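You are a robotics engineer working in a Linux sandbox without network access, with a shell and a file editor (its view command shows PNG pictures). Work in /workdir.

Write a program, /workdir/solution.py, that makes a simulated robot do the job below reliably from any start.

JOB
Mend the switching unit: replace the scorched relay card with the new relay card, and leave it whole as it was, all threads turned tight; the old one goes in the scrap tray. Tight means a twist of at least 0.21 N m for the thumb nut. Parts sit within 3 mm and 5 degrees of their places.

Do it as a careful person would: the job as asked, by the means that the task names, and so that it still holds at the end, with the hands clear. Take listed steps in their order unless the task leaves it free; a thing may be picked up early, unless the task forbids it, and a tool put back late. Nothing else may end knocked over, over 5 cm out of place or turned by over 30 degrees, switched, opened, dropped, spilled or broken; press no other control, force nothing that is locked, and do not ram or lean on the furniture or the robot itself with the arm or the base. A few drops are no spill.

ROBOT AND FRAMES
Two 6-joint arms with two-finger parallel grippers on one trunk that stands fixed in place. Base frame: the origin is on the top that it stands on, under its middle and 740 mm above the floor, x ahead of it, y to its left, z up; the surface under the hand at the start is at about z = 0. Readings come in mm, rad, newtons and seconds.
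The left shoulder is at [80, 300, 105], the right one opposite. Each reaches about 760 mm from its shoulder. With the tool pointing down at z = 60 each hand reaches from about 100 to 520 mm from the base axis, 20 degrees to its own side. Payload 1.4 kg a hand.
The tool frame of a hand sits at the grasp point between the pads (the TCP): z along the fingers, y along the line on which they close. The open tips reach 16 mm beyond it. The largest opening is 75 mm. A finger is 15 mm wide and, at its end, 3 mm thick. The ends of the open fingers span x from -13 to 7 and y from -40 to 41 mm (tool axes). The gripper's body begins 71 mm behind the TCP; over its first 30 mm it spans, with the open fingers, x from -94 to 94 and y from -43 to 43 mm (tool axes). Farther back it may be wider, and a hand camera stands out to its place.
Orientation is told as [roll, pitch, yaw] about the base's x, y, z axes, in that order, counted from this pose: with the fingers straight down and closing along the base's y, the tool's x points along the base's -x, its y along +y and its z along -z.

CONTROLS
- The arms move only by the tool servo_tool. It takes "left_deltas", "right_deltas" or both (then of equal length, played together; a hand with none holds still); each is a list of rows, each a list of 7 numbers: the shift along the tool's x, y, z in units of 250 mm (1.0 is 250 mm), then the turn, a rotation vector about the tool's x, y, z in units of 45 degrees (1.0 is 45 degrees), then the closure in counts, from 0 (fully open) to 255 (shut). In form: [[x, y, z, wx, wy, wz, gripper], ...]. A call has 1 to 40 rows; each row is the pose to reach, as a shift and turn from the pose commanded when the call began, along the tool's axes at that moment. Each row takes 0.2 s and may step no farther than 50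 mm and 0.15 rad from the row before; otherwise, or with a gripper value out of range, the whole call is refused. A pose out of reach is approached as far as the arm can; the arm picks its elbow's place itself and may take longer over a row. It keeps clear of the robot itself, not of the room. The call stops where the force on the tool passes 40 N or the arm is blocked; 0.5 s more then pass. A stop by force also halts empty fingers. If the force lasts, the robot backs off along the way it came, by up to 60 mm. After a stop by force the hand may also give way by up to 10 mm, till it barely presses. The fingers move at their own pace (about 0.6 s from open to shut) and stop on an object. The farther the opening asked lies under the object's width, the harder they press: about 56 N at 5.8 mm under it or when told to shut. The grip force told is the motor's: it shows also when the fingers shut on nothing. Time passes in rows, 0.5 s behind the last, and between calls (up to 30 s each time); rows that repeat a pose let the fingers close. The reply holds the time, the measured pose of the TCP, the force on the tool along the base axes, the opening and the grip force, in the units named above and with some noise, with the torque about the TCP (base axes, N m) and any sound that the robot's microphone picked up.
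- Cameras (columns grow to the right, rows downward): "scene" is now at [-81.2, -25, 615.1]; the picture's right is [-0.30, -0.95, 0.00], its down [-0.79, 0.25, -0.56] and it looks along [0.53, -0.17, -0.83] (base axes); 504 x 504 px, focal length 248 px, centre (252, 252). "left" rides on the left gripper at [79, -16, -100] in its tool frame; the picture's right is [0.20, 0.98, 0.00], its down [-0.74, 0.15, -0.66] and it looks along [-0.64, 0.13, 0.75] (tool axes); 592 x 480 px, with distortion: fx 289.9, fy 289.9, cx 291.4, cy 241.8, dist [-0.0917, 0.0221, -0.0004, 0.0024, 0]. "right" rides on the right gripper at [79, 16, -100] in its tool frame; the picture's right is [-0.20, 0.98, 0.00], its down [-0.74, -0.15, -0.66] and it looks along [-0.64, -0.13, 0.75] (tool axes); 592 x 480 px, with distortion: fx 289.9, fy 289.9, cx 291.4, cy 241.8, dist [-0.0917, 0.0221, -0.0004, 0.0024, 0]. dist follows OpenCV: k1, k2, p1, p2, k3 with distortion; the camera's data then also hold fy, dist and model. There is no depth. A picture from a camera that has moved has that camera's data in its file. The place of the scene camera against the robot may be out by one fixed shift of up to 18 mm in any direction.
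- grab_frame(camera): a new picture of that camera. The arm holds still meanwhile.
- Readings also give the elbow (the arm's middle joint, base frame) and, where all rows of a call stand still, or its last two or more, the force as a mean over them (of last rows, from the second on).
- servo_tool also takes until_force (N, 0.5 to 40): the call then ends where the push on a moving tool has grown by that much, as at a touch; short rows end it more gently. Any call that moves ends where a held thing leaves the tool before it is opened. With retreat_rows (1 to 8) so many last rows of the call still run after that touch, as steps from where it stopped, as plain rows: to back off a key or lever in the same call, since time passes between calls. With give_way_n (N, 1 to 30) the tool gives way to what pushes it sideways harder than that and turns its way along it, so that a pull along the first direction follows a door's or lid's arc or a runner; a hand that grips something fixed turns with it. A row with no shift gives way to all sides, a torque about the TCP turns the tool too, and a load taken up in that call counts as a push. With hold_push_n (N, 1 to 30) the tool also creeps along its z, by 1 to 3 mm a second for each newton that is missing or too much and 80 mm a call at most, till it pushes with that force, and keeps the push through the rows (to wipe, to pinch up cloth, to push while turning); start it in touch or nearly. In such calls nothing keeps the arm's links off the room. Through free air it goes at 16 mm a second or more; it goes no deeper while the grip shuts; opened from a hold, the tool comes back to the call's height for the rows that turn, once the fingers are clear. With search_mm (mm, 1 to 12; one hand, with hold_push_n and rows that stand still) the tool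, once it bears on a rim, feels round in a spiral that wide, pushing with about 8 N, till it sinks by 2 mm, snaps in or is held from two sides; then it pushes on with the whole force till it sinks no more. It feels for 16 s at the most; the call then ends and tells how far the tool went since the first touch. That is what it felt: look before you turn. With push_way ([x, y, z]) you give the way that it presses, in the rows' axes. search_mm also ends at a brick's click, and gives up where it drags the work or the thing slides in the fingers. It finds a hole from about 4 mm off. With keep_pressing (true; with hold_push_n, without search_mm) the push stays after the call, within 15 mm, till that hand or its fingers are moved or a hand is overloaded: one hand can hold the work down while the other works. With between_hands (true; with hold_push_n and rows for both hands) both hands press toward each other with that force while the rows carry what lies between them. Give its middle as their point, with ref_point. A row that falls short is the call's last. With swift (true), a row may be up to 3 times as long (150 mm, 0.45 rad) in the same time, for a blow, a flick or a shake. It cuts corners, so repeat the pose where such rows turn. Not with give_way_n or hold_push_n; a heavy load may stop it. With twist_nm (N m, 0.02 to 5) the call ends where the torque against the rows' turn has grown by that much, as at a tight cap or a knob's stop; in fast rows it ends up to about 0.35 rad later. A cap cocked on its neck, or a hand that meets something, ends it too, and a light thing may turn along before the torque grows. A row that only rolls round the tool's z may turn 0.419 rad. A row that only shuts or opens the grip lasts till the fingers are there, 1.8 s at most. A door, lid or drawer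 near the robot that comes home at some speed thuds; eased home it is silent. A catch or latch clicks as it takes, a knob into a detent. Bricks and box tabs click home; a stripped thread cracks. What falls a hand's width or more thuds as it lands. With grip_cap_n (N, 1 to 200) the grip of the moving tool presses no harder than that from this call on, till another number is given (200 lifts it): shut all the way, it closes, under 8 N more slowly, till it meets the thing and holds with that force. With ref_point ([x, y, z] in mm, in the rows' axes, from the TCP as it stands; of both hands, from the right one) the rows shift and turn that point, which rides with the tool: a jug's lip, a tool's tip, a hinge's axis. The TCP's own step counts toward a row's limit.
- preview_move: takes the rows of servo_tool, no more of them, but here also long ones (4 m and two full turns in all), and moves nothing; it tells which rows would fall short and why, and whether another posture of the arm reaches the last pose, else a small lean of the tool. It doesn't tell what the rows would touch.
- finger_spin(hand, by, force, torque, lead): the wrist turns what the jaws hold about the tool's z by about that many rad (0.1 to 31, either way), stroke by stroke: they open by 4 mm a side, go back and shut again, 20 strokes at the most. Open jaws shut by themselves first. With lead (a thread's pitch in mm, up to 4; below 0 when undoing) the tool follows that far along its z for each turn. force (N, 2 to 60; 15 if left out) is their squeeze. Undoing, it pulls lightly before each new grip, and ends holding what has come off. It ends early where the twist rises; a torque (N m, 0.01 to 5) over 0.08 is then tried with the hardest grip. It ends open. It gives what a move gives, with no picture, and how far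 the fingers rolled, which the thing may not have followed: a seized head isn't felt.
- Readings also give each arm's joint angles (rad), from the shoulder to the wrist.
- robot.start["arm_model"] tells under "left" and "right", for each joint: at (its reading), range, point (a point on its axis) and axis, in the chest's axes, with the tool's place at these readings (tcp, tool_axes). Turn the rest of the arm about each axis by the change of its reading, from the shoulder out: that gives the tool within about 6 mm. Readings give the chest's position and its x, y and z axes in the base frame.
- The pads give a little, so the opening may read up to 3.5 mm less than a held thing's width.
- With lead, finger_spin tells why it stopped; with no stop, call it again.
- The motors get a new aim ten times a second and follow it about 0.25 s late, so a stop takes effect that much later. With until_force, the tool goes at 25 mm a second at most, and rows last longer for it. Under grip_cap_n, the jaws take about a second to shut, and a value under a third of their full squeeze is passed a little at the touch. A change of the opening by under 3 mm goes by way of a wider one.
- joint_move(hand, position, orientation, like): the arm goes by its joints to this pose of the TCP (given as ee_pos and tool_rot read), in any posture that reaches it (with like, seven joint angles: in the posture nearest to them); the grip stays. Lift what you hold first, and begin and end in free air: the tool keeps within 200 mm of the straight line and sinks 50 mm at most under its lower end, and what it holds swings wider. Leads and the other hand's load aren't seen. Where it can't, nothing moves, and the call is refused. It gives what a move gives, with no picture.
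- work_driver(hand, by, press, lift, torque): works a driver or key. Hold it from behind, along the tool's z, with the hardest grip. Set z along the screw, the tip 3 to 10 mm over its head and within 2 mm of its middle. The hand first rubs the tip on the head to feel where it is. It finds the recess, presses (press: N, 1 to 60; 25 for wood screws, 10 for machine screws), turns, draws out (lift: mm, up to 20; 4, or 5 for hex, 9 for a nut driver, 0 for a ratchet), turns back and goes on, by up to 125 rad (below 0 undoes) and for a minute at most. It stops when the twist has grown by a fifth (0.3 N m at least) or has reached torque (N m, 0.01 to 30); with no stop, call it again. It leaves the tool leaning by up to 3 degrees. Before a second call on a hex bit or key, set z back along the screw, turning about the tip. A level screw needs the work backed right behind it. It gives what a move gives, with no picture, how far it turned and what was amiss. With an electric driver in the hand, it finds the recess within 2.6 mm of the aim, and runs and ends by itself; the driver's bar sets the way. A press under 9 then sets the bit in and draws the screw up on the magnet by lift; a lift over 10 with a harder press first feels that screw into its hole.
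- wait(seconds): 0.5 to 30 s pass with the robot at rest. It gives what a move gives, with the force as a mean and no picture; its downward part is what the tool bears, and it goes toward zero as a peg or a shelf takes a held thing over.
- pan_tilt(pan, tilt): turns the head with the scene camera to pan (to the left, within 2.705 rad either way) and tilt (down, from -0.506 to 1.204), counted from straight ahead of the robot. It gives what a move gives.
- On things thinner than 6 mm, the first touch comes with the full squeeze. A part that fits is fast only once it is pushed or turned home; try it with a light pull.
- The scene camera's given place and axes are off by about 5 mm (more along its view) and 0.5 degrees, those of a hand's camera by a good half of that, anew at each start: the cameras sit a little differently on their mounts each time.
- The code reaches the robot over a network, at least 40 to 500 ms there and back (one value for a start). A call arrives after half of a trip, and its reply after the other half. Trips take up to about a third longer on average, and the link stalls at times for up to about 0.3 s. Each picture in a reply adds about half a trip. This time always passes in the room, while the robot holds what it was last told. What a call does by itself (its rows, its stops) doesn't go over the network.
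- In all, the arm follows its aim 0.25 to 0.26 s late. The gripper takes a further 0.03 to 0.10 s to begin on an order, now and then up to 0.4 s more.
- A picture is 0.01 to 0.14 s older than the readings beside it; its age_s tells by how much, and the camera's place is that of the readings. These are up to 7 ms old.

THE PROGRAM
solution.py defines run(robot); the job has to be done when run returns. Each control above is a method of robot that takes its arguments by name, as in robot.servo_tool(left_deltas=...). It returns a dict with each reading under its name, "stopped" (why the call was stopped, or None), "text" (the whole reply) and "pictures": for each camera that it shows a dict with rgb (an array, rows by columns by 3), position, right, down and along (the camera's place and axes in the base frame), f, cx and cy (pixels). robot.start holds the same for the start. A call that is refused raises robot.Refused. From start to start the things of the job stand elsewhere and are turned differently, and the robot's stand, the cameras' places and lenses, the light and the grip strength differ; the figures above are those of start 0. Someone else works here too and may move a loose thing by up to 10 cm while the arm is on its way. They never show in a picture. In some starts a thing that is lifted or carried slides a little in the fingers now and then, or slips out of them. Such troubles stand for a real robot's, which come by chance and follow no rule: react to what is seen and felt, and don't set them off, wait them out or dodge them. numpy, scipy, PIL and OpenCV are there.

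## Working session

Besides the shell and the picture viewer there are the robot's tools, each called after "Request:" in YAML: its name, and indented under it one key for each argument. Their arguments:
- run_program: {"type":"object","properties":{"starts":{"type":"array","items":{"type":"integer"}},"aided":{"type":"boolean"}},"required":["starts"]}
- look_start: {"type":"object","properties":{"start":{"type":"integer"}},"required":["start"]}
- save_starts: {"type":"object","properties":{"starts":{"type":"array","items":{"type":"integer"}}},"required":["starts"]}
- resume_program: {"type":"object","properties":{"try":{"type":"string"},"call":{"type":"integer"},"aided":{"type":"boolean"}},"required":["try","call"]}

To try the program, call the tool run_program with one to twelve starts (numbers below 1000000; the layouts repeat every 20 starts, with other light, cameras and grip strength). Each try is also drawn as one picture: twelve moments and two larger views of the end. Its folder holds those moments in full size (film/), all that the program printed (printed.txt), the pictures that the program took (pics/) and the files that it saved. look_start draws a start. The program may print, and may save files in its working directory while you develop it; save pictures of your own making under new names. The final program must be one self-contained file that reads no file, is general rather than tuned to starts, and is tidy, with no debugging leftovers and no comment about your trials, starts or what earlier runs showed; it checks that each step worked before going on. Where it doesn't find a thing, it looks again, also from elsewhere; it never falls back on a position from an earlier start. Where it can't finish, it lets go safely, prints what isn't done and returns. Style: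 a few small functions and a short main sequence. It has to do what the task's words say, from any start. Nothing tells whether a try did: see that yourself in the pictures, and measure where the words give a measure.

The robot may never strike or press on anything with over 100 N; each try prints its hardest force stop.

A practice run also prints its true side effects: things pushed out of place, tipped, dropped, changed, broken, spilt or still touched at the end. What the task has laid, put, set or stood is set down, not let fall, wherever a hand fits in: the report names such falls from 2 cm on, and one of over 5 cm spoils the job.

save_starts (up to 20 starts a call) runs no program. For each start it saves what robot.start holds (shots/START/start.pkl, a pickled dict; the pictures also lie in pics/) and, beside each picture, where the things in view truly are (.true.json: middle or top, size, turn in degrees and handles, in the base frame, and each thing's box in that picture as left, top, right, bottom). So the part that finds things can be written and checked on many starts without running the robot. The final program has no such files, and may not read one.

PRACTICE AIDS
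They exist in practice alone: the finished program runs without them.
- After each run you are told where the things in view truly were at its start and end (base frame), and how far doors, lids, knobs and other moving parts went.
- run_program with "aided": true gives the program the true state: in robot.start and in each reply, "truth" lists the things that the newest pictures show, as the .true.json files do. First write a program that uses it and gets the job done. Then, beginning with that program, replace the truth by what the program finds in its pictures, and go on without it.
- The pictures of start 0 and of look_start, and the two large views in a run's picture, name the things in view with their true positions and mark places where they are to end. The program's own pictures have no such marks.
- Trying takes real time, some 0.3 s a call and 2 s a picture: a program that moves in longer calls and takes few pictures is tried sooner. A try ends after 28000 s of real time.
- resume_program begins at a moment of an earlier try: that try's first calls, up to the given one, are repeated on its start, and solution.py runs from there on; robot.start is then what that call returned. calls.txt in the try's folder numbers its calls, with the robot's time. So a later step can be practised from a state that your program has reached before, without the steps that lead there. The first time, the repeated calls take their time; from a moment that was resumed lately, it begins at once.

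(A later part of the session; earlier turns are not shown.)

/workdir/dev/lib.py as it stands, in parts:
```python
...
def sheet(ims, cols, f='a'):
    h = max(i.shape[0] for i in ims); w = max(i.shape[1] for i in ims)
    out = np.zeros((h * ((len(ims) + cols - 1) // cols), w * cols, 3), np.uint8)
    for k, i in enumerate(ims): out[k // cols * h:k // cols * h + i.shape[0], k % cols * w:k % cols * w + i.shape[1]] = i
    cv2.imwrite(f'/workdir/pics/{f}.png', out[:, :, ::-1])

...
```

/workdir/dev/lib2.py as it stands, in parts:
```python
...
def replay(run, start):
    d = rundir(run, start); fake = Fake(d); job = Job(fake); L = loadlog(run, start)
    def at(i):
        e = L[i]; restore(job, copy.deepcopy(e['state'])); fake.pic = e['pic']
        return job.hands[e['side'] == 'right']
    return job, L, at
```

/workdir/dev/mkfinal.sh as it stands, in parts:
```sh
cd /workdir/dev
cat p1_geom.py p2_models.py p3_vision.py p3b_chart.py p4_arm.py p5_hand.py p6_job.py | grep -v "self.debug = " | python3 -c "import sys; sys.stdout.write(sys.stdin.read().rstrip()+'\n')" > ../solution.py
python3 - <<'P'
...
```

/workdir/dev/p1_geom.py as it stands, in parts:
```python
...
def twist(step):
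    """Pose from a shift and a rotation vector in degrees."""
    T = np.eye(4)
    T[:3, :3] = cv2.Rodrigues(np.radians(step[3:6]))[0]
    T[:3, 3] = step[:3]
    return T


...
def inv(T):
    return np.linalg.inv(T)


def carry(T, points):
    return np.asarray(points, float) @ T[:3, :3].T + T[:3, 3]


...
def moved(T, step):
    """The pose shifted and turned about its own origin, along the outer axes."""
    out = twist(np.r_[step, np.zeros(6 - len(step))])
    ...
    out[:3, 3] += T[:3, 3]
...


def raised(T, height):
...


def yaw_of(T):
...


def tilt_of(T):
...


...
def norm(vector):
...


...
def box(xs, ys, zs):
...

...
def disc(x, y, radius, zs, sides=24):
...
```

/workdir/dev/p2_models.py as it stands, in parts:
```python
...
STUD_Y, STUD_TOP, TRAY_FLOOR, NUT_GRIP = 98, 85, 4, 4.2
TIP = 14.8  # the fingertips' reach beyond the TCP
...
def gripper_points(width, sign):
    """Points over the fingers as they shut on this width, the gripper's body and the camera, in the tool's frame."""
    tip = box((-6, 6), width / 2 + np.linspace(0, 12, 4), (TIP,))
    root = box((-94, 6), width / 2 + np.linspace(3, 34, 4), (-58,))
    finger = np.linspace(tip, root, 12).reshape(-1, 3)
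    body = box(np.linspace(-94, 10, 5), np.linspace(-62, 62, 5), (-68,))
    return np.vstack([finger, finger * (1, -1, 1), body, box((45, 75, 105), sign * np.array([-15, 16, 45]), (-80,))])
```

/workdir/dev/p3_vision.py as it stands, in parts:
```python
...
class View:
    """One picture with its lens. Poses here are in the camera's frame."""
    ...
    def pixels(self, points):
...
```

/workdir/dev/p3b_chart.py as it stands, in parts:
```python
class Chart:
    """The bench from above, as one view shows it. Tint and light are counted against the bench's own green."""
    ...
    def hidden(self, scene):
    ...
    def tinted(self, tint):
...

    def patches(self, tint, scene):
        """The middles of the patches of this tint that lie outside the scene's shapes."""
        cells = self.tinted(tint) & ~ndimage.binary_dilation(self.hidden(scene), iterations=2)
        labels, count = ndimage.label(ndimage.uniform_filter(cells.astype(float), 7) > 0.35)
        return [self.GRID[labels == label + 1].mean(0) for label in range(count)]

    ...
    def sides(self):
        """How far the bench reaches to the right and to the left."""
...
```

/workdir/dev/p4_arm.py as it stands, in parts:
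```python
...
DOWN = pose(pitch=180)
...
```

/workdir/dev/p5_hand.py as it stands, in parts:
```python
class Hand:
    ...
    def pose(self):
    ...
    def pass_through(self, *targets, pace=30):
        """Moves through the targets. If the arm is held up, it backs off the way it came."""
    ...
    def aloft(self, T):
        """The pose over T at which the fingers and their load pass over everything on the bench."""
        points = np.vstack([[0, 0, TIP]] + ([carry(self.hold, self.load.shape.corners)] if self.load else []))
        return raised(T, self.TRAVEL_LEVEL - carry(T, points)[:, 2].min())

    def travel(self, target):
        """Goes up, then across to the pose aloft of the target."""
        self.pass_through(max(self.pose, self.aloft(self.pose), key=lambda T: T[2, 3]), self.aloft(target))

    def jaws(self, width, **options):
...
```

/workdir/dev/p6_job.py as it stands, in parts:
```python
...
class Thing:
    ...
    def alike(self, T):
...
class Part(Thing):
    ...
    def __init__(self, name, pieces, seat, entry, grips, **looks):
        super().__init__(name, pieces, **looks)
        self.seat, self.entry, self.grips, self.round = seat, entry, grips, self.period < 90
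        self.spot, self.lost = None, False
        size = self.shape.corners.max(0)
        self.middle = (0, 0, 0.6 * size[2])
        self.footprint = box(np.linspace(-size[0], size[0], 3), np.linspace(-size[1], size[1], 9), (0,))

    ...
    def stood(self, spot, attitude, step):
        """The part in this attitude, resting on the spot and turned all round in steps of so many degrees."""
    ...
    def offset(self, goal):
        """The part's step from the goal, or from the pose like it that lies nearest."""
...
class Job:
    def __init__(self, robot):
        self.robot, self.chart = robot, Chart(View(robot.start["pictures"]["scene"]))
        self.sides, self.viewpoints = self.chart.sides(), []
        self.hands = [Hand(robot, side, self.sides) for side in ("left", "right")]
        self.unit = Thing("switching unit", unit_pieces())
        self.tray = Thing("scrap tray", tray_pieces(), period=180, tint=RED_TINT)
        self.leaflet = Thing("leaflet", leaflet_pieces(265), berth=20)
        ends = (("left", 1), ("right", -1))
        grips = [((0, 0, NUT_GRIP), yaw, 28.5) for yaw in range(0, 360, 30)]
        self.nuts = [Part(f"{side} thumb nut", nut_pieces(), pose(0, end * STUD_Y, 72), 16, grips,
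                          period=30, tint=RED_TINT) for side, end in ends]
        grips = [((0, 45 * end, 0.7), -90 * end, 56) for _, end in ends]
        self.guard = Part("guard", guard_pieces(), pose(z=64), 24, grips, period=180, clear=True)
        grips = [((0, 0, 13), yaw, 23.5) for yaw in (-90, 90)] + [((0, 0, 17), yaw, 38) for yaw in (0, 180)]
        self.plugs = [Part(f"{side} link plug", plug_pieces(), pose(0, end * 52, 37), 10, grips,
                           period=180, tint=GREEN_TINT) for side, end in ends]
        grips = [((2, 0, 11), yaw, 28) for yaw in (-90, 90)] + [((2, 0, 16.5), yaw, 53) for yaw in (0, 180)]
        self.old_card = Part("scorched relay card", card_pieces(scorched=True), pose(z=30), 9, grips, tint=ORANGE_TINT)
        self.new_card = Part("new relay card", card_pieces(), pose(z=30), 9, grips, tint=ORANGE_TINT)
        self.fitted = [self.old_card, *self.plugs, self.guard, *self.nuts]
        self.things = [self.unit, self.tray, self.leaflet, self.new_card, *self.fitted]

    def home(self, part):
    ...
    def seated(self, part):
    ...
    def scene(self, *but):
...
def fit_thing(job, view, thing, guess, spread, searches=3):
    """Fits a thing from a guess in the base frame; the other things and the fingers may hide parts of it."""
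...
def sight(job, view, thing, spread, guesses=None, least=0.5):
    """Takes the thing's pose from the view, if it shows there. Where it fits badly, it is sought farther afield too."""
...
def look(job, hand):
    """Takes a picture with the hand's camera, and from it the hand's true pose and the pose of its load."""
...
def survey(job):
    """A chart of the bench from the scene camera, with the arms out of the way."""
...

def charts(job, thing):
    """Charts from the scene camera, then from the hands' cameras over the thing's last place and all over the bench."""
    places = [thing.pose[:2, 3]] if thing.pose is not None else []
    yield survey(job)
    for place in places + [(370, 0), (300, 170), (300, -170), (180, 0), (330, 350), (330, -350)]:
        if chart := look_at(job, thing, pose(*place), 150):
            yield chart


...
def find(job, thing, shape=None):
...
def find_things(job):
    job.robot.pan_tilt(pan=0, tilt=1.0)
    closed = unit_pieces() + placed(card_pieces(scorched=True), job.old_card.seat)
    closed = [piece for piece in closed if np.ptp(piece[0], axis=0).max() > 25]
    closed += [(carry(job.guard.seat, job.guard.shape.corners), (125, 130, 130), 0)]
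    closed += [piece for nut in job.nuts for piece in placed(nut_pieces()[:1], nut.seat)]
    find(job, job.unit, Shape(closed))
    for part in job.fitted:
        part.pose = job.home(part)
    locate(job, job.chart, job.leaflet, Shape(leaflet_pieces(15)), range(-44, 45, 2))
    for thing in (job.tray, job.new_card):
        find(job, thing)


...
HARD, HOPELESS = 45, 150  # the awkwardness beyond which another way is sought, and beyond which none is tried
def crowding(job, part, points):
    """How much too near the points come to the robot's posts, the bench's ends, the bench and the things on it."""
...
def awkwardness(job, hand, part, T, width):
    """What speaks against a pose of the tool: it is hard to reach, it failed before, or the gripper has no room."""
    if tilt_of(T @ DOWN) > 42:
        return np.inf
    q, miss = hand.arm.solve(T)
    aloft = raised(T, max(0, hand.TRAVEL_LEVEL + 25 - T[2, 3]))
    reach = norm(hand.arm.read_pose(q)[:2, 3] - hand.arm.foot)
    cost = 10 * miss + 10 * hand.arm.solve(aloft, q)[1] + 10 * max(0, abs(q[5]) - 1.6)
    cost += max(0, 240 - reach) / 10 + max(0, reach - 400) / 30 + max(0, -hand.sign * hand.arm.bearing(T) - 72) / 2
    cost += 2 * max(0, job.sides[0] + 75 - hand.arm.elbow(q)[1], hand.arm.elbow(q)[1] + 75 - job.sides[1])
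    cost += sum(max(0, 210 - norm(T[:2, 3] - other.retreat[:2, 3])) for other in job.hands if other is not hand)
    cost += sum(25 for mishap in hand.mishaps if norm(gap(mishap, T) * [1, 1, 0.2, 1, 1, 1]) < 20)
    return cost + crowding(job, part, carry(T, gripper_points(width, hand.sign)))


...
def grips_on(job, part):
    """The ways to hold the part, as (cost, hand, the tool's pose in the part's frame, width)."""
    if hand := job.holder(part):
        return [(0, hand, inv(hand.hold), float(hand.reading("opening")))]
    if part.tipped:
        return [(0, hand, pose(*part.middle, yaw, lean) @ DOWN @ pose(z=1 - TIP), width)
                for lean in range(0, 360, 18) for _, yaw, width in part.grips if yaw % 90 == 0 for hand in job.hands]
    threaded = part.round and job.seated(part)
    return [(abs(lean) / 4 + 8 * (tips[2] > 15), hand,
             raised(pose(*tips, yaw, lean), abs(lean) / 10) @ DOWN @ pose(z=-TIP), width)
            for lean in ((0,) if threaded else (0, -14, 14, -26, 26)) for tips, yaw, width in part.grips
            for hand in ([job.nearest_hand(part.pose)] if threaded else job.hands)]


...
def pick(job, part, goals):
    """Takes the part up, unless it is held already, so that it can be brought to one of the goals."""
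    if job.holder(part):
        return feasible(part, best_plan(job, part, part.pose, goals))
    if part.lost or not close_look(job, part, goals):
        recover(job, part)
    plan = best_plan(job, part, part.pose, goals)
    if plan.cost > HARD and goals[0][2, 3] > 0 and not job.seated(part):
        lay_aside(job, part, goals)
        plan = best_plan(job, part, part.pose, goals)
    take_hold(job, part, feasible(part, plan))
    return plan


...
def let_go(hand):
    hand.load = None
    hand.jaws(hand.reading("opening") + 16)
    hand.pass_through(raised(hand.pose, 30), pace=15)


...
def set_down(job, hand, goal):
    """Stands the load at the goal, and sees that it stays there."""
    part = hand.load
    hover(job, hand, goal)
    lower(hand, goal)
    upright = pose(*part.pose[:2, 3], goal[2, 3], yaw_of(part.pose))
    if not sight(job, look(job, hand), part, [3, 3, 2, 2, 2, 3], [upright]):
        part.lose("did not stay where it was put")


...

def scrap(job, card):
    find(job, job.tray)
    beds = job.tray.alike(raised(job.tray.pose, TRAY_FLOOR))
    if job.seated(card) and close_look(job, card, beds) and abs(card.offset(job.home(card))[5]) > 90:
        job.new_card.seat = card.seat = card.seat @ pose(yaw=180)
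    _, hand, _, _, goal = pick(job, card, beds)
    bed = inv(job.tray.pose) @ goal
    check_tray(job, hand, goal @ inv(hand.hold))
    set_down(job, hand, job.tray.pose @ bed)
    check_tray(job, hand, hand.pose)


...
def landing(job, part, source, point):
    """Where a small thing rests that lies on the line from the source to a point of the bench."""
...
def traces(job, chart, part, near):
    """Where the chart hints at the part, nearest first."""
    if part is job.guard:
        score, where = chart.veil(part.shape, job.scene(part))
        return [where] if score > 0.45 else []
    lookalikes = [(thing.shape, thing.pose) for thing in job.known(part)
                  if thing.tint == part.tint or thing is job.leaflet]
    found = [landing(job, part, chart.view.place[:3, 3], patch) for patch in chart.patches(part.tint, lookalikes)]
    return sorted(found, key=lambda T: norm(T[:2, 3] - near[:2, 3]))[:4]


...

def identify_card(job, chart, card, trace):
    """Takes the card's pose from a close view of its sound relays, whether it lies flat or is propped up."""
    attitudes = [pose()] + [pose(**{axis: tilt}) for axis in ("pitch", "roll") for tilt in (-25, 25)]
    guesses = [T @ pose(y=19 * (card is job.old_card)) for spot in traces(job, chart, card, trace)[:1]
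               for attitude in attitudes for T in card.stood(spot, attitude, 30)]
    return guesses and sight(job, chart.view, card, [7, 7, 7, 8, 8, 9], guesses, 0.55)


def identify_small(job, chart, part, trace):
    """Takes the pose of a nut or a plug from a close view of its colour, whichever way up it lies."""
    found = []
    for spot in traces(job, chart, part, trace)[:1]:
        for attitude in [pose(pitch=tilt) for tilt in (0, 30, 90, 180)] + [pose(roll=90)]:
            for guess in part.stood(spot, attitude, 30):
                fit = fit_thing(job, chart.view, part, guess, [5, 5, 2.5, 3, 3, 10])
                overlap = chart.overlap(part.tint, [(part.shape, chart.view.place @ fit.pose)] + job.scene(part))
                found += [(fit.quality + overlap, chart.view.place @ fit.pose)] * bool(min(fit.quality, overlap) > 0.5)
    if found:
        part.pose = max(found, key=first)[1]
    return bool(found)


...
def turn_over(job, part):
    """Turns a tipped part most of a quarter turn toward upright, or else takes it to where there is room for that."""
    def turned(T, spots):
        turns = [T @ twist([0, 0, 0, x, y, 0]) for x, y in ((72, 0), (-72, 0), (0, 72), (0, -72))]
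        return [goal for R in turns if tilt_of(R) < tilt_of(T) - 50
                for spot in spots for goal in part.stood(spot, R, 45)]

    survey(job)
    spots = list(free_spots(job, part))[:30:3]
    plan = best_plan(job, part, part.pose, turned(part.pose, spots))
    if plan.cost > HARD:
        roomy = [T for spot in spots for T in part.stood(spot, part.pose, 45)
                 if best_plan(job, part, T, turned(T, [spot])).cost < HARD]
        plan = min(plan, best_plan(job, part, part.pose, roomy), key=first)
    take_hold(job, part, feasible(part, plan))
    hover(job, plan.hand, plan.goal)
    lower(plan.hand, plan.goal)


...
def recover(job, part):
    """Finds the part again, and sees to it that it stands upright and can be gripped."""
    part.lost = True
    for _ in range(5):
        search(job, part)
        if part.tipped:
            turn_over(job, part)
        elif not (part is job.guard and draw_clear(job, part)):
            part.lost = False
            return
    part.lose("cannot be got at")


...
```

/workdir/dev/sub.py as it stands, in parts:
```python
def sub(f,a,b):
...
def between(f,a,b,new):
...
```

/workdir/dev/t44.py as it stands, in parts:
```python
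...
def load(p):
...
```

Request:
run_program:
  starts: [213,214,215,216,217,218,219,220,221,222,223,224]

```text
start 213: the program ran to its end; ended at 1105 s after 581 calls; force stops 0; side effects: none; picture: runs/040_start213/film.png
truly, at the start (base frame, mm): relay card middle [277.0, 339.0, 17.0], turned 153.0 degrees; clear guard middle [338.0, 8.0, 68.0], turned -90.0 degrees; link plug middle [338.0, 60.0, 50.0], turned -90.0 degrees; thumb nut middle [338.0, 106.0, 79.0], turned -90.0 degrees; link plug middle [338.0, -44.0, 50.0], turned -90.0 degrees; thumb nut middle [338.0, -90.0, 79.0], turned -90.0 degrees; scorched relay card middle [338.0, 8.0, 41.0], turned -90.0 degrees; scrap tray top [404.0, -255.0, 4.0], turned -83.0 degrees; scrap tray middle [404.0, -255.0, 15.0], turned -83.0 degrees; leaflet middle [610.0, -33.0, 133.0], turned -96.0 degrees
truly, at the end (base frame, mm): relay card middle [338.0, 8.0, 41.0], turned -90.0 degrees; clear guard middle [337.0, 7.0, 67.0], turned -90.0 degrees; link plug middle [338.0, 60.0, 50.0], turned -90.0 degrees; thumb nut middle [338.0, 106.0, 79.0], turned 26.0 degrees; link plug middle [338.0, -44.0, 50.0], turned -90.0 degrees; thumb nut middle [338.0, -90.0, 79.0], turned 12.0 degrees; scorched relay card middle [404.0, -255.0, 15.0], turned -84.0 degrees; scrap tray top [404.0, -255.0, 4.0], turned -83.0 degrees; scrap tray middle [404.0, -255.0, 15.0], turned -83.0 degrees
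The switching unit is mended.

start 214: the program ran to its end; ended at 925 s after 522 calls; force stops 0; side effects: none; picture: runs/040_start214/film.png
truly, at the start (base frame, mm): relay card middle [350.0, 271.0, 17.0], turned -9.0 degrees; clear guard middle [288.0, 58.0, 68.0], turned -90.0 degrees; link plug middle [288.0, 110.0, 50.0], turned -90.0 degrees; thumb nut middle [288.0, 156.0, 79.0], turned -90.0 degrees; link plug middle [288.0, 6.0, 50.0], turned -90.0 degrees; thumb nut middle [288.0, -40.0, 79.0], turned -90.0 degrees; scorched relay card middle [288.0, 58.0, 41.0], turned -90.0 degrees; scrap tray top [220.0, -243.0, 4.0], turned -95.0 degrees; scrap tray middle [220.0, -243.0, 15.0], turned -95.0 degrees; leaflet middle [509.0, -3.0, 133.0], turned -89.0 degrees
truly, at the end (base frame, mm): relay card middle [288.0, 57.0, 41.0], turned -90.0 degrees; clear guard middle [289.0, 59.0, 67.0], turned -90.0 degrees; link plug middle [288.0, 110.0, 50.0], turned -90.0 degrees; thumb nut middle [288.0, 156.0, 79.0], turned 19.0 degrees; link plug middle [288.0, 6.0, 50.0], turned -90.0 degrees; thumb nut middle [288.0, -40.0, 79.0], turned 30.0 degrees; scorched relay card middle [219.0, -245.0, 15.0], turned -95.0 degrees; scrap tray top [220.0, -243.0, 4.0], turned -95.0 degrees; scrap tray middle [220.0, -243.0, 15.0], turned -95.0 degrees; leaflet middle [509.0, -3.0, 133.0], turned -89.0 degrees
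The switching unit is mended.

start 215: the program ran to its end; ended at 1007 s after 520 calls; force stops 0; side effects: none; picture: runs/040_start215/film.png
truly, at the start (base frame, mm): relay card middle [392.0, 357.0, 18.0], turned -166.0 degrees; clear guard middle [338.0, 58.0, 68.0], turned -90.0 degrees; link plug middle [338.0, 110.0, 50.0], turned -90.0 degrees; thumb nut middle [338.0, 156.0, 79.0], turned -90.0 degrees; link plug middle [338.0, 6.0, 50.0], turned -90.0 degrees; thumb nut middle [338.0, -40.0, 79.0], turned -90.0 degrees; scorched relay card middle [338.0, 58.0, 41.0], turned -90.0 degrees; scrap tray top [211.0, -208.0, 4.0], turned -93.0 degrees; scrap tray middle [211.0, -208.0, 15.0], turned -93.0 degrees; leaflet middle [571.0, 67.0, 133.0], turned -73.0 degrees
truly, at the end (base frame, mm): relay card middle [338.0, 58.0, 41.0], turned -90.0 degrees; clear guard middle [339.0, 58.0, 67.0], turned -90.0 degrees; link plug middle [338.0, 110.0, 50.0], turned -90.0 degrees; thumb nut middle [338.0, 156.0, 79.0], turned 8.0 degrees; link plug middle [338.0, 6.0, 50.0], turned -90.0 degrees; thumb nut middle [338.0, -40.0, 79.0], turned -81.0 degrees; scorched relay card middle [211.0, -209.0, 15.0], turned -94.0 degrees; scrap tray top [211.0, -208.0, 4.0], turned -93.0 degrees; scrap tray middle [211.0, -208.0, 15.0], turned -93.0 degrees
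The switching unit is mended.

start 216: the program ran to its end; ended at 1048 s after 495 calls; force stops 0; side effects: su burnt was dropped, not set down; picture: runs/040_start216/film.png
truly, at the start (base frame, mm): relay card middle [363.0, 220.0, 20.0], turned 97.0 degrees; clear guard middle [338.0, 8.0, 68.0], turned -90.0 degrees; link plug middle [338.0, 60.0, 50.0], turned -90.0 degrees; thumb nut middle [338.0, 106.0, 79.0], turned -90.0 degrees; link plug middle [338.0, -44.0, 50.0], turned -90.0 degrees; thumb nut middle [338.0, -90.0, 79.0], turned -90.0 degrees; scorched relay card middle [338.0, 8.0, 41.0], turned -90.0 degrees; scrap tray top [276.0, -307.0, 4.0], turned -94.0 degrees; scrap tray middle [276.0, -307.0, 15.0], turned -94.0 degrees; leaflet middle [591.0, -100.0, 133.0], turned -81.0 degrees
truly, at the end (base frame, mm): relay card middle [363.0, 220.0, 20.0], turned 97.0 degrees; clear guard middle [223.0, 11.0, 4.0], turned -90.0 degrees; link plug middle [236.0, 254.0, 13.0], turned -90.0 degrees; thumb nut middle [235.0, 181.0, 8.0], turned 54.0 degrees; link plug middle [302.0, -182.0, 13.0], turned -79.0 degrees; thumb nut middle [208.0, -157.0, 8.0], turned 27.0 degrees; scorched relay card middle [239.0, -156.0, 11.0], turned -79.0 degrees; scrap tray top [276.0, -307.0, 4.0], turned -94.0 degrees; scrap tray middle [276.0, -307.0, 15.0], turned -94.0 degrees; leaflet middle [591.0, -100.0, 133.0], turned -81.0 degrees
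Mishap: the scorched relay card slipped out of the fingers.
Mishap: the scorched relay card is nowhere to be seen.
Mishap: the scorched relay card is nowhere to be seen.
Mishap: the scorched relay card is nowhere to be seen.
Mishap: the scorched relay card is nowhere to be seen.
Mishap: the scorched relay card is nowhere to be seen.
Mishap: the scorched relay card is nowhere to be seen.
Mishap: the scorched relay card is nowhere to be seen.
Not done: scrapping the scorched relay card; putting in the new relay card; putting in the left link plug; putting in the right link plug; putting in the guard; screwing on the left thumb nut; screwing on the right thumb nut

start 217: the program ran to its end; ended at 910 s after 563 calls; force stops 0; side effects: none; picture: runs/040_start217/film.png
truly, at the start (base frame, mm): relay card middle [420.0, 272.0, 11.0], turned 95.0 degrees; clear guard middle [338.0, -42.0, 68.0], turned -90.0 degrees; link plug middle [338.0, 10.0, 50.0], turned -90.0 degrees; thumb nut middle [338.0, 56.0, 79.0], turned -90.0 degrees; link plug middle [338.0, -94.0, 50.0], turned -90.0 degrees; thumb nut middle [338.0, -140.0, 79.0], turned -90.0 degrees; scorched relay card middle [338.0, -42.0, 41.0], turned -90.0 degrees; scrap tray top [292.0, -310.0, 4.0], turned -85.0 degrees; scrap tray middle [292.0, -310.0, 15.0], turned -85.0 degrees; leaflet middle [596.0, -39.0, 133.0], turned -94.0 degrees
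truly, at the end (base frame, mm): relay card middle [339.0, -42.0, 41.0], turned -90.0 degrees; clear guard middle [338.0, -43.0, 67.0], turned -90.0 degrees; link plug middle [338.0, 10.0, 50.0], turned -90.0 degrees; thumb nut middle [338.0, 56.0, 79.0], turned 24.0 degrees; link plug middle [338.0, -94.0, 50.0], turned -90.0 degrees; thumb nut middle [338.0, -140.0, 79.0], turned -3.0 degrees; scorched relay card middle [292.0, -310.0, 15.0], turned -86.0 degrees; scrap tray top [292.0, -310.0, 4.0], turned -85.0 degrees; scrap tray middle [292.0, -310.0, 15.0], turned -85.0 degrees
The switching unit is mended.

start 218: the program ran to its end; ended at 878 s after 550 calls; force stops 0; side effects: none; picture: runs/040_start218/film.png
truly, at the start (base frame, mm): relay card middle [330.0, 134.0, 13.0], turned -32.0 degrees; clear guard middle [288.0, -42.0, 68.0], turned -90.0 degrees; link plug middle [288.0, 10.0, 50.0], turned -90.0 degrees; thumb nut middle [288.0, 56.0, 79.0], turned -90.0 degrees; link plug middle [288.0, -94.0, 50.0], turned -90.0 degrees; thumb nut middle [288.0, -140.0, 79.0], turned -90.0 degrees; scorched relay card middle [288.0, -42.0, 41.0], turned -90.0 degrees; scrap tray top [300.0, -322.0, 4.0], turned -84.0 degrees; scrap tray middle [300.0, -322.0, 15.0], turned -84.0 degrees; leaflet middle [530.0, -123.0, 133.0], turned -92.0 degrees
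truly, at the end (base frame, mm): relay card middle [289.0, -42.0, 41.0], turned -90.0 degrees; clear guard middle [289.0, -41.0, 67.0], turned -90.0 degrees; link plug middle [288.0, 10.0, 50.0], turned -90.0 degrees; thumb nut middle [288.0, 56.0, 79.0], turned 27.0 degrees; link plug middle [288.0, -94.0, 50.0], turned -90.0 degrees; thumb nut middle [288.0, -140.0, 79.0], turned 12.0 degrees; scorched relay card middle [301.0, -323.0, 15.0], turned -84.0 degrees; scrap tray top [300.0, -322.0, 4.0], turned -84.0 degrees; scrap tray middle [300.0, -322.0, 15.0], turned -84.0 degrees; leaflet middle [530.0, -123.0, 133.0], turned -92.0 degrees
The switching unit is mended.

start 219: the program ran to its end; ended at 1008 s after 559 calls; force stops 0; side effects: none; picture: runs/040_start219/film.png
truly, at the start (base frame, mm): relay card middle [363.0, 238.0, 13.0], turned -179.0 degrees; clear guard middle [288.0, -42.0, 68.0], turned -90.0 degrees; link plug middle [288.0, 10.0, 50.0], turned -90.0 degrees; thumb nut middle [288.0, 56.0, 79.0], turned -90.0 degrees; link plug middle [288.0, -94.0, 50.0], turned -90.0 degrees; thumb nut middle [288.0, -140.0, 79.0], turned -90.0 degrees; scorched relay card middle [288.0, -42.0, 41.0], turned -90.0 degrees; scrap tray top [389.0, -363.0, 4.0], turned -94.0 degrees; scrap tray middle [389.0, -363.0, 15.0], turned -94.0 degrees; leaflet middle [519.0, -34.0, 133.0], turned -98.0 degrees
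truly, at the end (base frame, mm): relay card middle [288.0, -42.0, 41.0], turned -90.0 degrees; clear guard middle [289.0, -43.0, 67.0], turned -90.0 degrees; link plug middle [288.0, 10.0, 50.0], turned -90.0 degrees; thumb nut middle [288.0, 56.0, 79.0], turned 40.0 degrees; link plug middle [288.0, -94.0, 50.0], turned -90.0 degrees; thumb nut middle [288.0, -140.0, 79.0], turned 14.0 degrees; scorched relay card middle [387.0, -365.0, 15.0], turned -94.0 degrees; scrap tray top [389.0, -363.0, 4.0], turned -94.0 degrees; scrap tray middle [389.0, -363.0, 15.0], turned -94.0 degrees; leaflet middle [519.0, -34.0, 133.0], turned -98.0 degrees
The switching unit is mended.

start 220: the program ran to its end; ended at 957 s after 535 calls; force stops 0; side effects: none; picture: runs/040_start220/film.png
truly, at the start (base frame, mm): relay card middle [286.0, 124.0, 18.0], turned 172.0 degrees; clear guard middle [238.0, -92.0, 68.0], turned -90.0 degrees; link plug middle [238.0, -40.0, 50.0], turned -90.0 degrees; thumb nut middle [238.0, 6.0, 79.0], turned -90.0 degrees; link plug middle [238.0, -144.0, 50.0], turned -90.0 degrees; thumb nut middle [238.0, -190.0, 79.0], turned -90.0 degrees; scorched relay card middle [238.0, -92.0, 41.0], turned -90.0 degrees; scrap tray top [285.0, -374.0, 4.0], turned -117.0 degrees; scrap tray middle [285.0, -374.0, 15.0], turned -117.0 degrees; leaflet middle [494.0, -28.0, 133.0], turned -83.0 degrees
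truly, at the end (base frame, mm): relay card middle [238.0, -92.0, 41.0], turned -90.0 degrees; clear guard middle [238.0, -92.0, 67.0], turned -90.0 degrees; link plug middle [238.0, -40.0, 50.0], turned -90.0 degrees; thumb nut middle [238.0, 6.0, 79.0], turned 9.0 degrees; link plug middle [238.0, -144.0, 50.0], turned -90.0 degrees; thumb nut middle [238.0, -190.0, 79.0], turned 11.0 degrees; scorched relay card middle [284.0, -376.0, 15.0], turned -117.0 degrees; scrap tray top [285.0, -374.0, 4.0], turned -117.0 degrees; scrap tray middle [285.0, -374.0, 15.0], turned -117.0 degrees; leaflet middle [494.0, -28.0, 133.0], turned -83.0 degrees
The switching unit is mended.

start 221: the program ran to its end; ended at 1029 s after 550 calls; force stops 0; side effects: none; picture: runs/040_start221/film.png
truly, at the start (base frame, mm): relay card middle [403.0, 280.0, 17.0], turned -56.0 degrees; clear guard middle [338.0, 8.0, 68.0], turned -90.0 degrees; link plug middle [338.0, 60.0, 50.0], turned -90.0 degrees; thumb nut middle [338.0, 106.0, 79.0], turned -90.0 degrees; link plug middle [338.0, -44.0, 50.0], turned -90.0 degrees; thumb nut middle [338.0, -90.0, 79.0], turned -90.0 degrees; scorched relay card middle [338.0, 8.0, 41.0], turned -90.0 degrees; scrap tray top [200.0, -209.0, 4.0], turned -98.0 degrees; scrap tray middle [200.0, -209.0, 15.0], turned -98.0 degrees; leaflet middle [577.0, -123.0, 133.0], turned -97.0 degrees
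truly, at the end (base frame, mm): relay card middle [338.0, 8.0, 41.0], turned -90.0 degrees; clear guard middle [338.0, 8.0, 67.0], turned -90.0 degrees; link plug middle [338.0, 60.0, 50.0], turned -90.0 degrees; thumb nut middle [338.0, 106.0, 79.0], turned 26.0 degrees; link plug middle [338.0, -44.0, 50.0], turned -90.0 degrees; thumb nut middle [338.0, -90.0, 79.0], turned -78.0 degrees; scorched relay card middle [200.0, -211.0, 15.0], turned -98.0 degrees; scrap tray top [200.0, -209.0, 4.0], turned -98.0 degrees; scrap tray middle [200.0, -209.0, 15.0], turned -98.0 degrees; leaflet middle [577.0, -123.0, 133.0], turned -97.0 degrees
The switching unit is mended.

start 222: the program ran to its end; ended at 981 s after 585 calls; force stops 0; side effects: none; picture: runs/040_start222/film.png
truly, at the start (base frame, mm): relay card middle [426.0, 234.0, 11.0], turned 112.0 degrees; clear guard middle [338.0, 58.0, 68.0], turned -90.0 degrees; link plug middle [338.0, 110.0, 50.0], turned -90.0 degrees; thumb nut middle [338.0, 156.0, 79.0], turned -90.0 degrees; link plug middle [338.0, 6.0, 50.0], turned -90.0 degrees; thumb nut middle [338.0, -40.0, 79.0], turned -90.0 degrees; scorched relay card middle [338.0, 58.0, 41.0], turned -90.0 degrees; scrap tray top [223.0, -201.0, 4.0], turned -72.0 degrees; scrap tray middle [223.0, -201.0, 15.0], turned -72.0 degrees; leaflet middle [618.0, 71.0, 133.0], turned -89.0 degrees
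truly, at the end (base frame, mm): relay card middle [338.0, 59.0, 41.0], turned -90.0 degrees; clear guard middle [338.0, 58.0, 67.0], turned -90.0 degrees; link plug middle [338.0, 110.0, 50.0], turned -90.0 degrees; thumb nut middle [338.0, 156.0, 79.0], turned 8.0 degrees; link plug middle [338.0, 6.0, 50.0], turned -90.0 degrees; thumb nut middle [338.0, -40.0, 79.0], turned -107.0 degrees; scorched relay card middle [224.0, -203.0, 15.0], turned -72.0 degrees; scrap tray top [223.0, -201.0, 4.0], turned -72.0 degrees; scrap tray middle [223.0, -201.0, 15.0], turned -72.0 degrees
The switching unit is mended.

start 223: the program ran to its end; ended at 1120 s after 555 calls; force stops 0; side effects: none; picture: runs/040_start223/film.png
truly, at the start (base frame, mm): relay card middle [271.0, 212.0, 13.0], turned 8.0 degrees; clear guard middle [338.0, 58.0, 68.0], turned -90.0 degrees; link plug middle [338.0, 110.0, 50.0], turned -90.0 degrees; thumb nut middle [338.0, 156.0, 79.0], turned -90.0 degrees; link plug middle [338.0, 6.0, 50.0], turned -90.0 degrees; thumb nut middle [338.0, -40.0, 79.0], turned -90.0 degrees; scorched relay card middle [338.0, 58.0, 41.0], turned -90.0 degrees; scrap tray top [247.0, -194.0, 4.0], turned -95.0 degrees; scrap tray middle [247.0, -194.0, 15.0], turned -95.0 degrees; leaflet middle [568.0, 3.0, 133.0], turned -75.0 degrees
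truly, at the end (base frame, mm): relay card middle [338.0, 58.0, 41.0], turned -90.0 degrees; clear guard middle [337.0, 59.0, 67.0], turned -90.0 degrees; link plug middle [338.0, 110.0, 50.0], turned -90.0 degrees; thumb nut middle [338.0, 156.0, 79.0], turned -169.0 degrees; link plug middle [338.0, 6.0, 50.0], turned -90.0 degrees; thumb nut middle [338.0, -40.0, 79.0], turned 41.0 degrees; scorched relay card middle [248.0, -192.0, 15.0], turned -96.0 degrees; scrap tray top [247.0, -194.0, 4.0], turned -95.0 degrees; scrap tray middle [247.0, -194.0, 15.0], turned -95.0 degrees; leaflet middle [568.0, 3.0, 133.0], turned -75.0 degrees
The switching unit is mended.

start 224: the program ran to its end; ended at 1304 s after 603 calls; force stops 0; side effects: none; picture: runs/040_start224/film.png
truly, at the start (base frame, mm): relay card middle [296.0, 238.0, 13.0], turned 103.0 degrees; clear guard middle [238.0, -92.0, 68.0], turned -90.0 degrees; link plug middle [238.0, -40.0, 50.0], turned -90.0 degrees; thumb nut middle [238.0, 6.0, 79.0], turned -90.0 degrees; link plug middle [238.0, -144.0, 50.0], turned -90.0 degrees; thumb nut middle [238.0, -190.0, 79.0], turned -90.0 degrees; scorched relay card middle [238.0, -92.0, 41.0], turned -90.0 degrees; scrap tray top [191.0, -411.0, 4.0], turned -92.0 degrees; scrap tray middle [191.0, -411.0, 15.0], turned -92.0 degrees; leaflet middle [448.0, -72.0, 133.0], turned -100.0 degrees
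truly, at the end (base frame, mm): relay card middle [238.0, -92.0, 41.0], turned -90.0 degrees; clear guard middle [239.0, -92.0, 67.0], turned -90.0 degrees; link plug middle [238.0, -40.0, 50.0], turned -90.0 degrees; thumb nut middle [238.0, 6.0, 79.0], turned 11.0 degrees; link plug middle [238.0, -144.0, 50.0], turned -90.0 degrees; thumb nut middle [238.0, -190.0, 79.0], turned 157.0 degrees; scorched relay card middle [191.0, -411.0, 15.0], turned -92.0 degrees; scrap tray top [191.0, -411.0, 4.0], turned -92.0 degrees; scrap tray middle [191.0, -411.0, 15.0], turned -92.0 degrees; leaflet middle [448.0, -72.0, 133.0], turned -100.0 degrees
Mishap: the scrap tray is nowhere to be seen.
Mishap: the right thumb nut is no longer where it was.
The switching unit is mended.
```

```bash
cd /workdir/dev; cp ../solution.py final_v3.py; ls ../runs/040_start216/pics | grep png | sed -n 52,75p | tr '\n' ' '; echo; ls ../runs/040_start224/pics | grep "scene.png" | tr '\n' ' '; ls ../runs/040_start224/pics | grep png | sed -n 1,24p | tr '\n' ' '
```

```text
313_right.png 317_left.png 321_left.png 325_right.png 327_scene.png 328_scene.png 331_right.png 334_right.png 338_left.png 341_left.png 346_right.png 350_left.png 353_left.png 357_left.png 361_right.png 363_scene.png 364_scene.png 367_right.png 371_right.png 374_right.png 378_left.png 381_left.png 385_right.png 389_right.png 
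000_scene.png 005_scene.png 006_scene.png 040_scene.png 041_scene.png 072_scene.png 097_scene.png 168_scene.png 244_scene.png 268_scene.png 292_scene.png 315_scene.png 562_scene.png 000_left.png 000_right.png 000_scene.png 005_scene.png 006_scene.png 010_right.png 015_left.png 021_right.png 027_left.png 031_left.png 036_right.png 040_scene.png 041_scene.png 045_right.png 050_left.png 055_right.png 059_right.png 064_left.png 069_right.png 072_scene.png 075_left.png 079_left.png 082_left.png 087_right.png 
```

```bash
cd /workdir/dev; ls ../runs/040_start216/pics | grep png | sed -n 36,52p | tr '\n' ' '; python3 - <<'E'
from lib2 import *
r=lambda p:cv2.imread('/workdir/runs/040_start'+p+'.png')[:,:,::-1]
f=sorted(glob.glob('/workdir/runs/040_start216/pics/*scene.png'))
sheet([r('216/pics/327_scene')[60:440],r('216/pics/331_right')[:380],r('224/pics/006_scene')[60:440],r('224/pics/041_scene')[60:440]],2)
E
```

```text
252_right.png 256_right.png 261_right.png 267_right.png 272_right.png 274_scene.png 277_right.png 280_right.png 284_right.png 288_right.png 294_scene.png 295_scene.png 298_right.png 301_right.png 306_left.png 309_left.png 313_right.png 
```

View /workdir/pics/a.png

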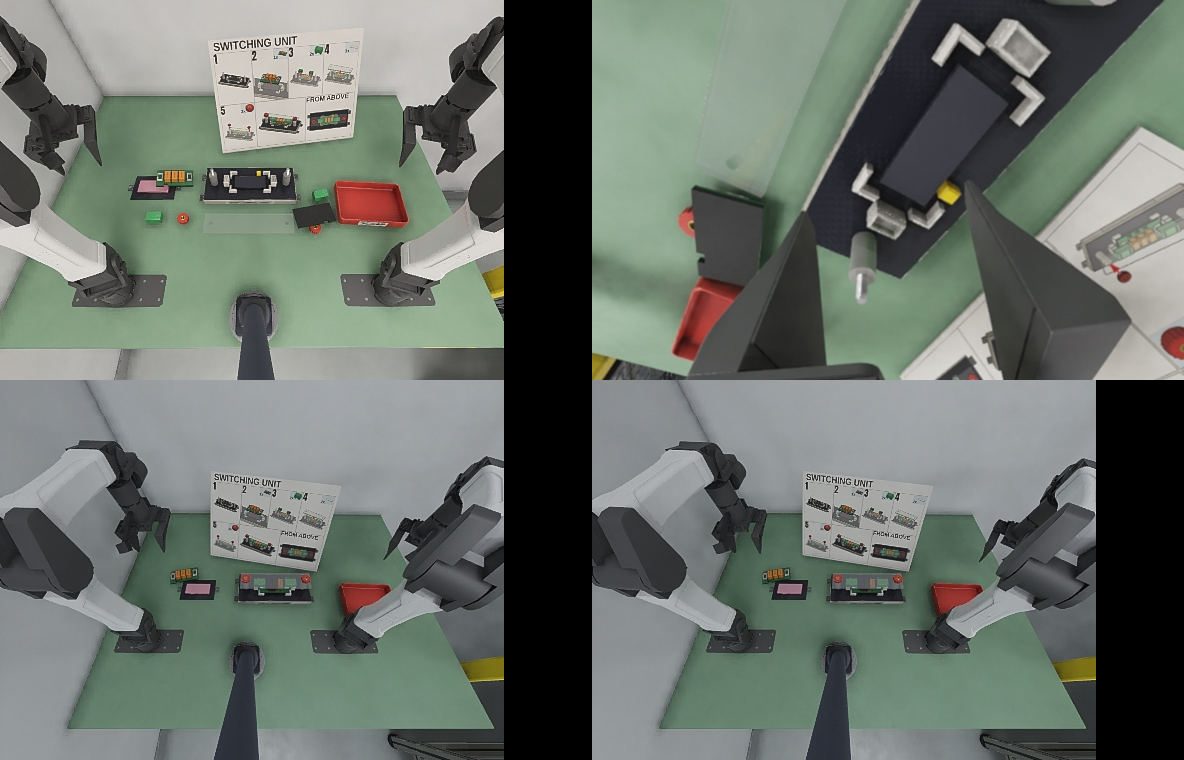

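```bash
cd /workdir/dev; mkdir -p bak3; cp p[0-9]*.py bak3/; cat > e10.py <<'E'
from sub import *
f='p3b_chart.py'
between(f,"    def patches(self","        labels, count",'''    def black(self):
        return self.in_view & (self.light < 0.55) & (norm(self.tint + self.bench_hue) < 0.3)

    def patches(self, cells, scene):
        """The middles of the patches that these cells form outside the scene's shapes."""
        cells = cells & ~ndimage.binary_dilation(self.hidden(scene), iterations=2)
''')
f='p2_models.py'
sub(f,"the gripper's body and the camera, in the tool's frame","the body, the camera and the wrist, in the tool's frame")
sub(f,"""    return np.vstack([finger, finger * (1, -1, 1), body, box((45, 75, 105), sign * np.array([-15, 16, 45]), (-80,))])
""","""    camera, wrist = box((45, 75, 105), sign * np.array([-15, 16, 45]), (-80,)), disc(0, 0, 35, (-130, -190), 6)
    return np.vstack([finger, finger * (1, -1, 1), body, camera, wrist])
""")
f='p5_hand.py'
sub(f,"""        points = np.vstack([[0, 0, TIP]] + ([carry(self.hold, self.load.shape.corners)] if self.load else []))
        return raised(T, self.TRAVEL_LEVEL - carry(T, points)[:, 2].min())
""","""        points = [gripper_points(0, self.sign)] + ([carry(self.hold, self.load.shape.corners)] if self.load else [])
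        return raised(T, self.TRAVEL_LEVEL - carry(T, np.vstack(points))[:, 2].min())
""")
sub(f,"""        self.pass_through(max(self.pose, self.aloft(self.pose), key=lambda T: T[2, 3]), self.aloft(target))
""","""        level = max(T[2, 3] for T in (self.pose, self.aloft(self.pose), self.aloft(target)))
        self.pass_through(raised(self.pose, level - self.pose[2, 3]), self.aloft(target))
""")
f='p6_job.py'
sub(f,"        self.sides, self.viewpoints = self.chart.sides(), []\n","        self.sides, self.black_at_first, self.viewpoints = self.chart.sides(), None, []\n")
between(f,"def charts(job","    for place in places +",'''def charts(job, thing):
    """Charts from the scene camera, then from the hands' cameras: where the thing is likeliest, then all over."""
    yield survey(job)
    if thing.pose is not None:
        places = [thing.pose[:2, 3]]
    else:
        places = job.chart.patches(job.chart.tinted(thing.tint), job.scene())[:3] if thing.tint else []
''')
sub(f,"    for part in job.fitted:\n        part.pose = job.home(part)\n","    job.black_at_first = ndimage.binary_dilation(job.chart.black(), iterations=2)\n    for part in job.fitted:\n        part.pose = job.home(part)\n")
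sub(f,"""    if tilt_of(T @ DOWN) > 42:
""","""    points = carry(T, gripper_points(width, hand.sign))
    if tilt_of(T @ DOWN) > 78 or points[:, 2].min() < -8:
""")
sub(f,"return cost + crowding(job, part, carry(T, gripper_points(width, hand.sign)))","return cost + crowding(job, part, points)")
between(f,"    if part.tipped:\n        return [(0, hand","    threaded = ",'''    if part.tipped:
        across, along, _ = np.ptp(part.shape.corners, axis=0)
        holds = [(y, yaw, across) for y in ((0,) if along < 60 else (0, -18, 18, -36, 36)) for yaw in (-90, 90)]
        holds += [(0, yaw, along) for yaw in (0, 180) if along < 60]
        return [(abs(y) / 9, hand, pose(y=y) @ pose(*part.middle, yaw, lean) @ DOWN @ pose(z=1 - TIP), width)
                for lean in range(0, 360, 18) for y, yaw, width in holds for hand in job.hands]
''')
sub(f,"        self.middle = (0, 0, 0.6 * size[2])\n","        self.middle = (0, 0, 10 if size[1] > 30 else 0.6 * size[2])\n")
sub(f,"    if plan.cost > HARD and goals[0][2, 3] > 0 and not job.seated(part):","    if plan.cost > HARD and goals[0][2, 3] > 0 and not (job.seated(part) or part.tipped):")
sub(f,"    hand.pass_through(raised(hand.pose, 30), pace=15)","    hand.pass_through(hand.pose @ pose(z=-32), pace=15)")
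sub(f,"""    upright = pose(*part.pose[:2, 3], goal[2, 3], yaw_of(part.pose))
    if not sight(job, look(job, hand), part, [3, 3, 2, 2, 2, 3], [upright]):""","""    settled = moved(goal, part.offset(goal) * [1, 1, 0, 0, 0, 1])
    if not sight(job, look(job, hand), part, [3, 3, 2, 2, 2, 3], [settled]):""")
sub(f,'''def scrap(job, card):
    find(job, job.tray)
    beds = job.tray.alike(raised(job.tray.pose, TRAY_FLOOR))
''','''def scrap(job, card):
    """Lays the card in the tray, whichever way up it is. The way round that it sat in the unit is kept in mind."""
    find(job, job.tray)
    if card.lost:
        recover(job, card)
    beds = card.stood(raised(job.tray.pose, TRAY_FLOOR), DOWN if card.tipped else pose(), 180)
''')
sub(f,"""    found = [landing(job, part, chart.view.place[:3, 3], patch) for patch in chart.patches(part.tint, lookalikes)]
""","""    signs = [(chart.tinted(part.tint), pose())]
    if part in (job.old_card, job.new_card):  # lying face down, a card shows only its black back
        signs.append((chart.black() & ~job.black_at_first & ~chart.hidden([(job.unit.shape, job.unit.pose)]), DOWN))
    found = [landing(job, part, chart.view.place[:3, 3], patch) @ attitude
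             for cells, attitude in signs for patch in chart.patches(cells, lookalikes)]
""")
between(f,"def identify_card","def identify_small",'''def identify_card(job, chart, card, trace):
    """Takes the card's pose from a close view of its sound relays or its back, whether it lies flat or is propped up."""
    attitudes = [pose()] + [pose(**{axis: tilt}) for axis in ("pitch", "roll") for tilt in (-25, 25)]
    for spot in traces(job, chart, card, trace)[:2]:
        face_up = tilt_of(spot) < 90
        guesses = [T @ pose(y=19 * (face_up and card is job.old_card))
                   for attitude in attitudes for T in card.stood(spot, attitude, 30)]
        if sight(job, chart.view, card, [7, 7, 7, 8, 8, 9], guesses, 0.55 if face_up else 0.65):
            return True
    return False


''')
sub(f,'''    """Turns a tipped part most of a quarter turn toward upright, or else takes it to where there is room for that."""
    def turned(T, spots):
        turns = [T @ twist([0, 0, 0, x, y, 0]) for x, y in ((72, 0), (-72, 0), (0, 72), (0, -72))]
''','''    """Turns a tipped part so far that it settles nearer upright, or else takes it to where there is room for that."""
    def turned(T, spots):
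        angle = 108 if part is job.new_card else 72
        turns = [T @ pose(**{axis: way * angle}) for axis in ("roll", "pitch") for way in (-1, 1)]
''')
sub(f,"        if part.tipped:\n            turn_over","        if part.tipped and part is not job.old_card:\n            turn_over")
sub(f,'"""Finds the part again, and sees to it that it stands upright and can be gripped."""','"""Finds the part again, and sees to it that it can be gripped and, unless it is scrap, stands upright."""')
E
python3 e10.py && sh mkfinal.sh; cat > t45.py <<'E'
from lib2 import *
for s in map(int,sys.argv[2:]):
    job,L,at=replay(int(sys.argv[1]),s)
    job.black_at_first=ndimage.binary_dilation(Chart(View(L[0]['pic'])).black(),iterations=2)
    c0=next(np.r_[t['centre'][:2],0] for t in job.robot.start['truth'] if t['name']=='clear guard')
    for name,tn,part in (('scorched relay card','scorched relay card',job.old_card),('new relay card','relay card',job.new_card)):
        idx=[i for i,e in enumerate(L) if 'search' in e['tag'] and e['state']['things'][name]['lost']][:9]; n=0
        for i in idx:
            h=at(i)
            for x in job.hands: x.resting=True
            t=next((t for t in L[i]['truth'] if t['name']==tn),None)
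            if not t or n>2: continue
            p=carry(job.unit.pose,np.array(t['centre'])-c0)
            if L[i]['side']=='scene':
                n+=1; ch=survey(job); print(s,i,name[:3],'true',p.round(),t['tilt'],'traces',*[np.r_[T[:3,3],T[2,2]].astype(int) for T in traces(job,ch,part,part.pose)])
            else:
                v=look(job,h); c=v.pixels(carry(inv(v.place),[p]))[0]
                if not(60<c[0]<530 and 40<c[1]<280): continue
                n+=1; t0=time.process_time(); ch=Chart(v); ok=identify_card(job,ch,part,pose(*p))
                f=fit_thing(job,ch.view,part,part.pose,[.3]*6)
                print('     ',i,ok,'%.2f'%f.quality,(carry(part.pose,[0,0,11.5])-p).round(),round(tilt_of(part.pose)),'%.0fs'%(time.process_time()-t0),flush=True)
E
(timeout 560 python3 t45.py 30 152 154 155 156 157 160 > o0 2>&1 &  timeout 560 python3 t45.py 30 153 158 159 161 162 163 > o1 2>&1; wait); cat o0 o1 | sed 's/  */ /g'
```

```text
once: ['run']
1487 lines; longest 121 ; over 120: 1 ; longest fn [(19, 'screw_on'), (20, '__init__'), (20, 'solve'), (21, '__init__')]
152 43 sco true [ 331. -228. 11.] 180 traces [ 336 -228 0 0] [374 -66 23 0] [ 258 -597 0 0] [ 441 -605 0 0]
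 46 False 0.00 [-35. -12. 107.] 1 40s
 48 True 0.92 [15. 83. 11.] 175 41s
154 43 sco true [ 175. -102. 14.] 174 traces [ 179 -110 0 -1] [324 41 23 1] [ 479 -457 0 -1] [ 0 -501 0 1]
 45 True 0.87 [-0. 1. -3.] 174 10s
 47 True 0.87 [-1. 1. -2.] 174 10s
155 43 sco true [202. -89. 23.] 144 traces [204 -91 0 -1] [ 339 -129 14 1] [368 20 23 1] [ 492 -508 0 -1]
 49 True 0.97 [ 0. 1. -2.] 143 9s
156 43 sco true [424. -42. 31.] 24 traces [375 -15 23 0] [439 -47 0 0] [464 -48 0 0] [ 470 -565 0 0]
 48 True 0.67 [ 1. -0. -1.] 24 23s
 49 True 0.75 [ 6. 4. -7.] 23 24s
157 43 sco true [ 266. -108. 25.] 38 traces [ 276 -127 0 1] [265 -98 0 -1] [360 -79 23 1] [ 416 -246 14 1]
 44 True 0.78 [ 10. 2. -10.] 151 11s
 48 True 0.78 [-1. 0. -1.] 36 35s
160 43 sco true [ 289. -243. 13.] 4 traces [ 276 -254 0 1] [ 308 -245 0 -1] [ 280 -113 23 1] [ 275 -611 0 -1]
 44 False 0.05 [ 2. -59. 104.] 1 48s
 45 True 0.82 [ 1. -0. 1.] 5 13s
153 51 new true [382. 281. 19.] 10 traces [394 285 0 1] [308 328 0 -1] [372 -1 23 1] [467 586 0 -1]
 52 True 0.87 [-0. 0. -0.] 8 11s
158 49 new true [338. 93. 29.] 20 traces [315 -72 23 1] [355 100 0 1] [311 169 0 -1] [474 481 0 -1]
 50 True 0.94 [ 0. 1. -1.] 19 12s
159 57 new true [387. 68. 11.] 0 traces [395 70 0 1] [316 -55 23 1] [483 530 0 -1] [ 370 -593 0 -1]
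 58 True 0.84 [ 1. 1. -1.] 0 12s
161 43 sco true [254. -51. 27.] 18 traces [267 -72 0 0] [257 -40 0 0] [366 -22 23 0] [ 471 -556 0 0]
 44 True 0.81 [ 1. 1. -1.] 18 32s
162 43 sco true [207. -46. 19.] 8 traces [217 -67 0 0] [364 50 23 0] [ 467 -425 0 0] [ 408 -526 0 0]
 44 True 0.74 [ 1. -1. -1.] 8 34s
163 49 new true [278. 229. 13.] 4 traces [280 238 0 1] [374 50 23 1] [352 635 0 -1] [261 640 0 -1]
 50 True 0.95 [ 0. 1. -1.] 5 12s
```

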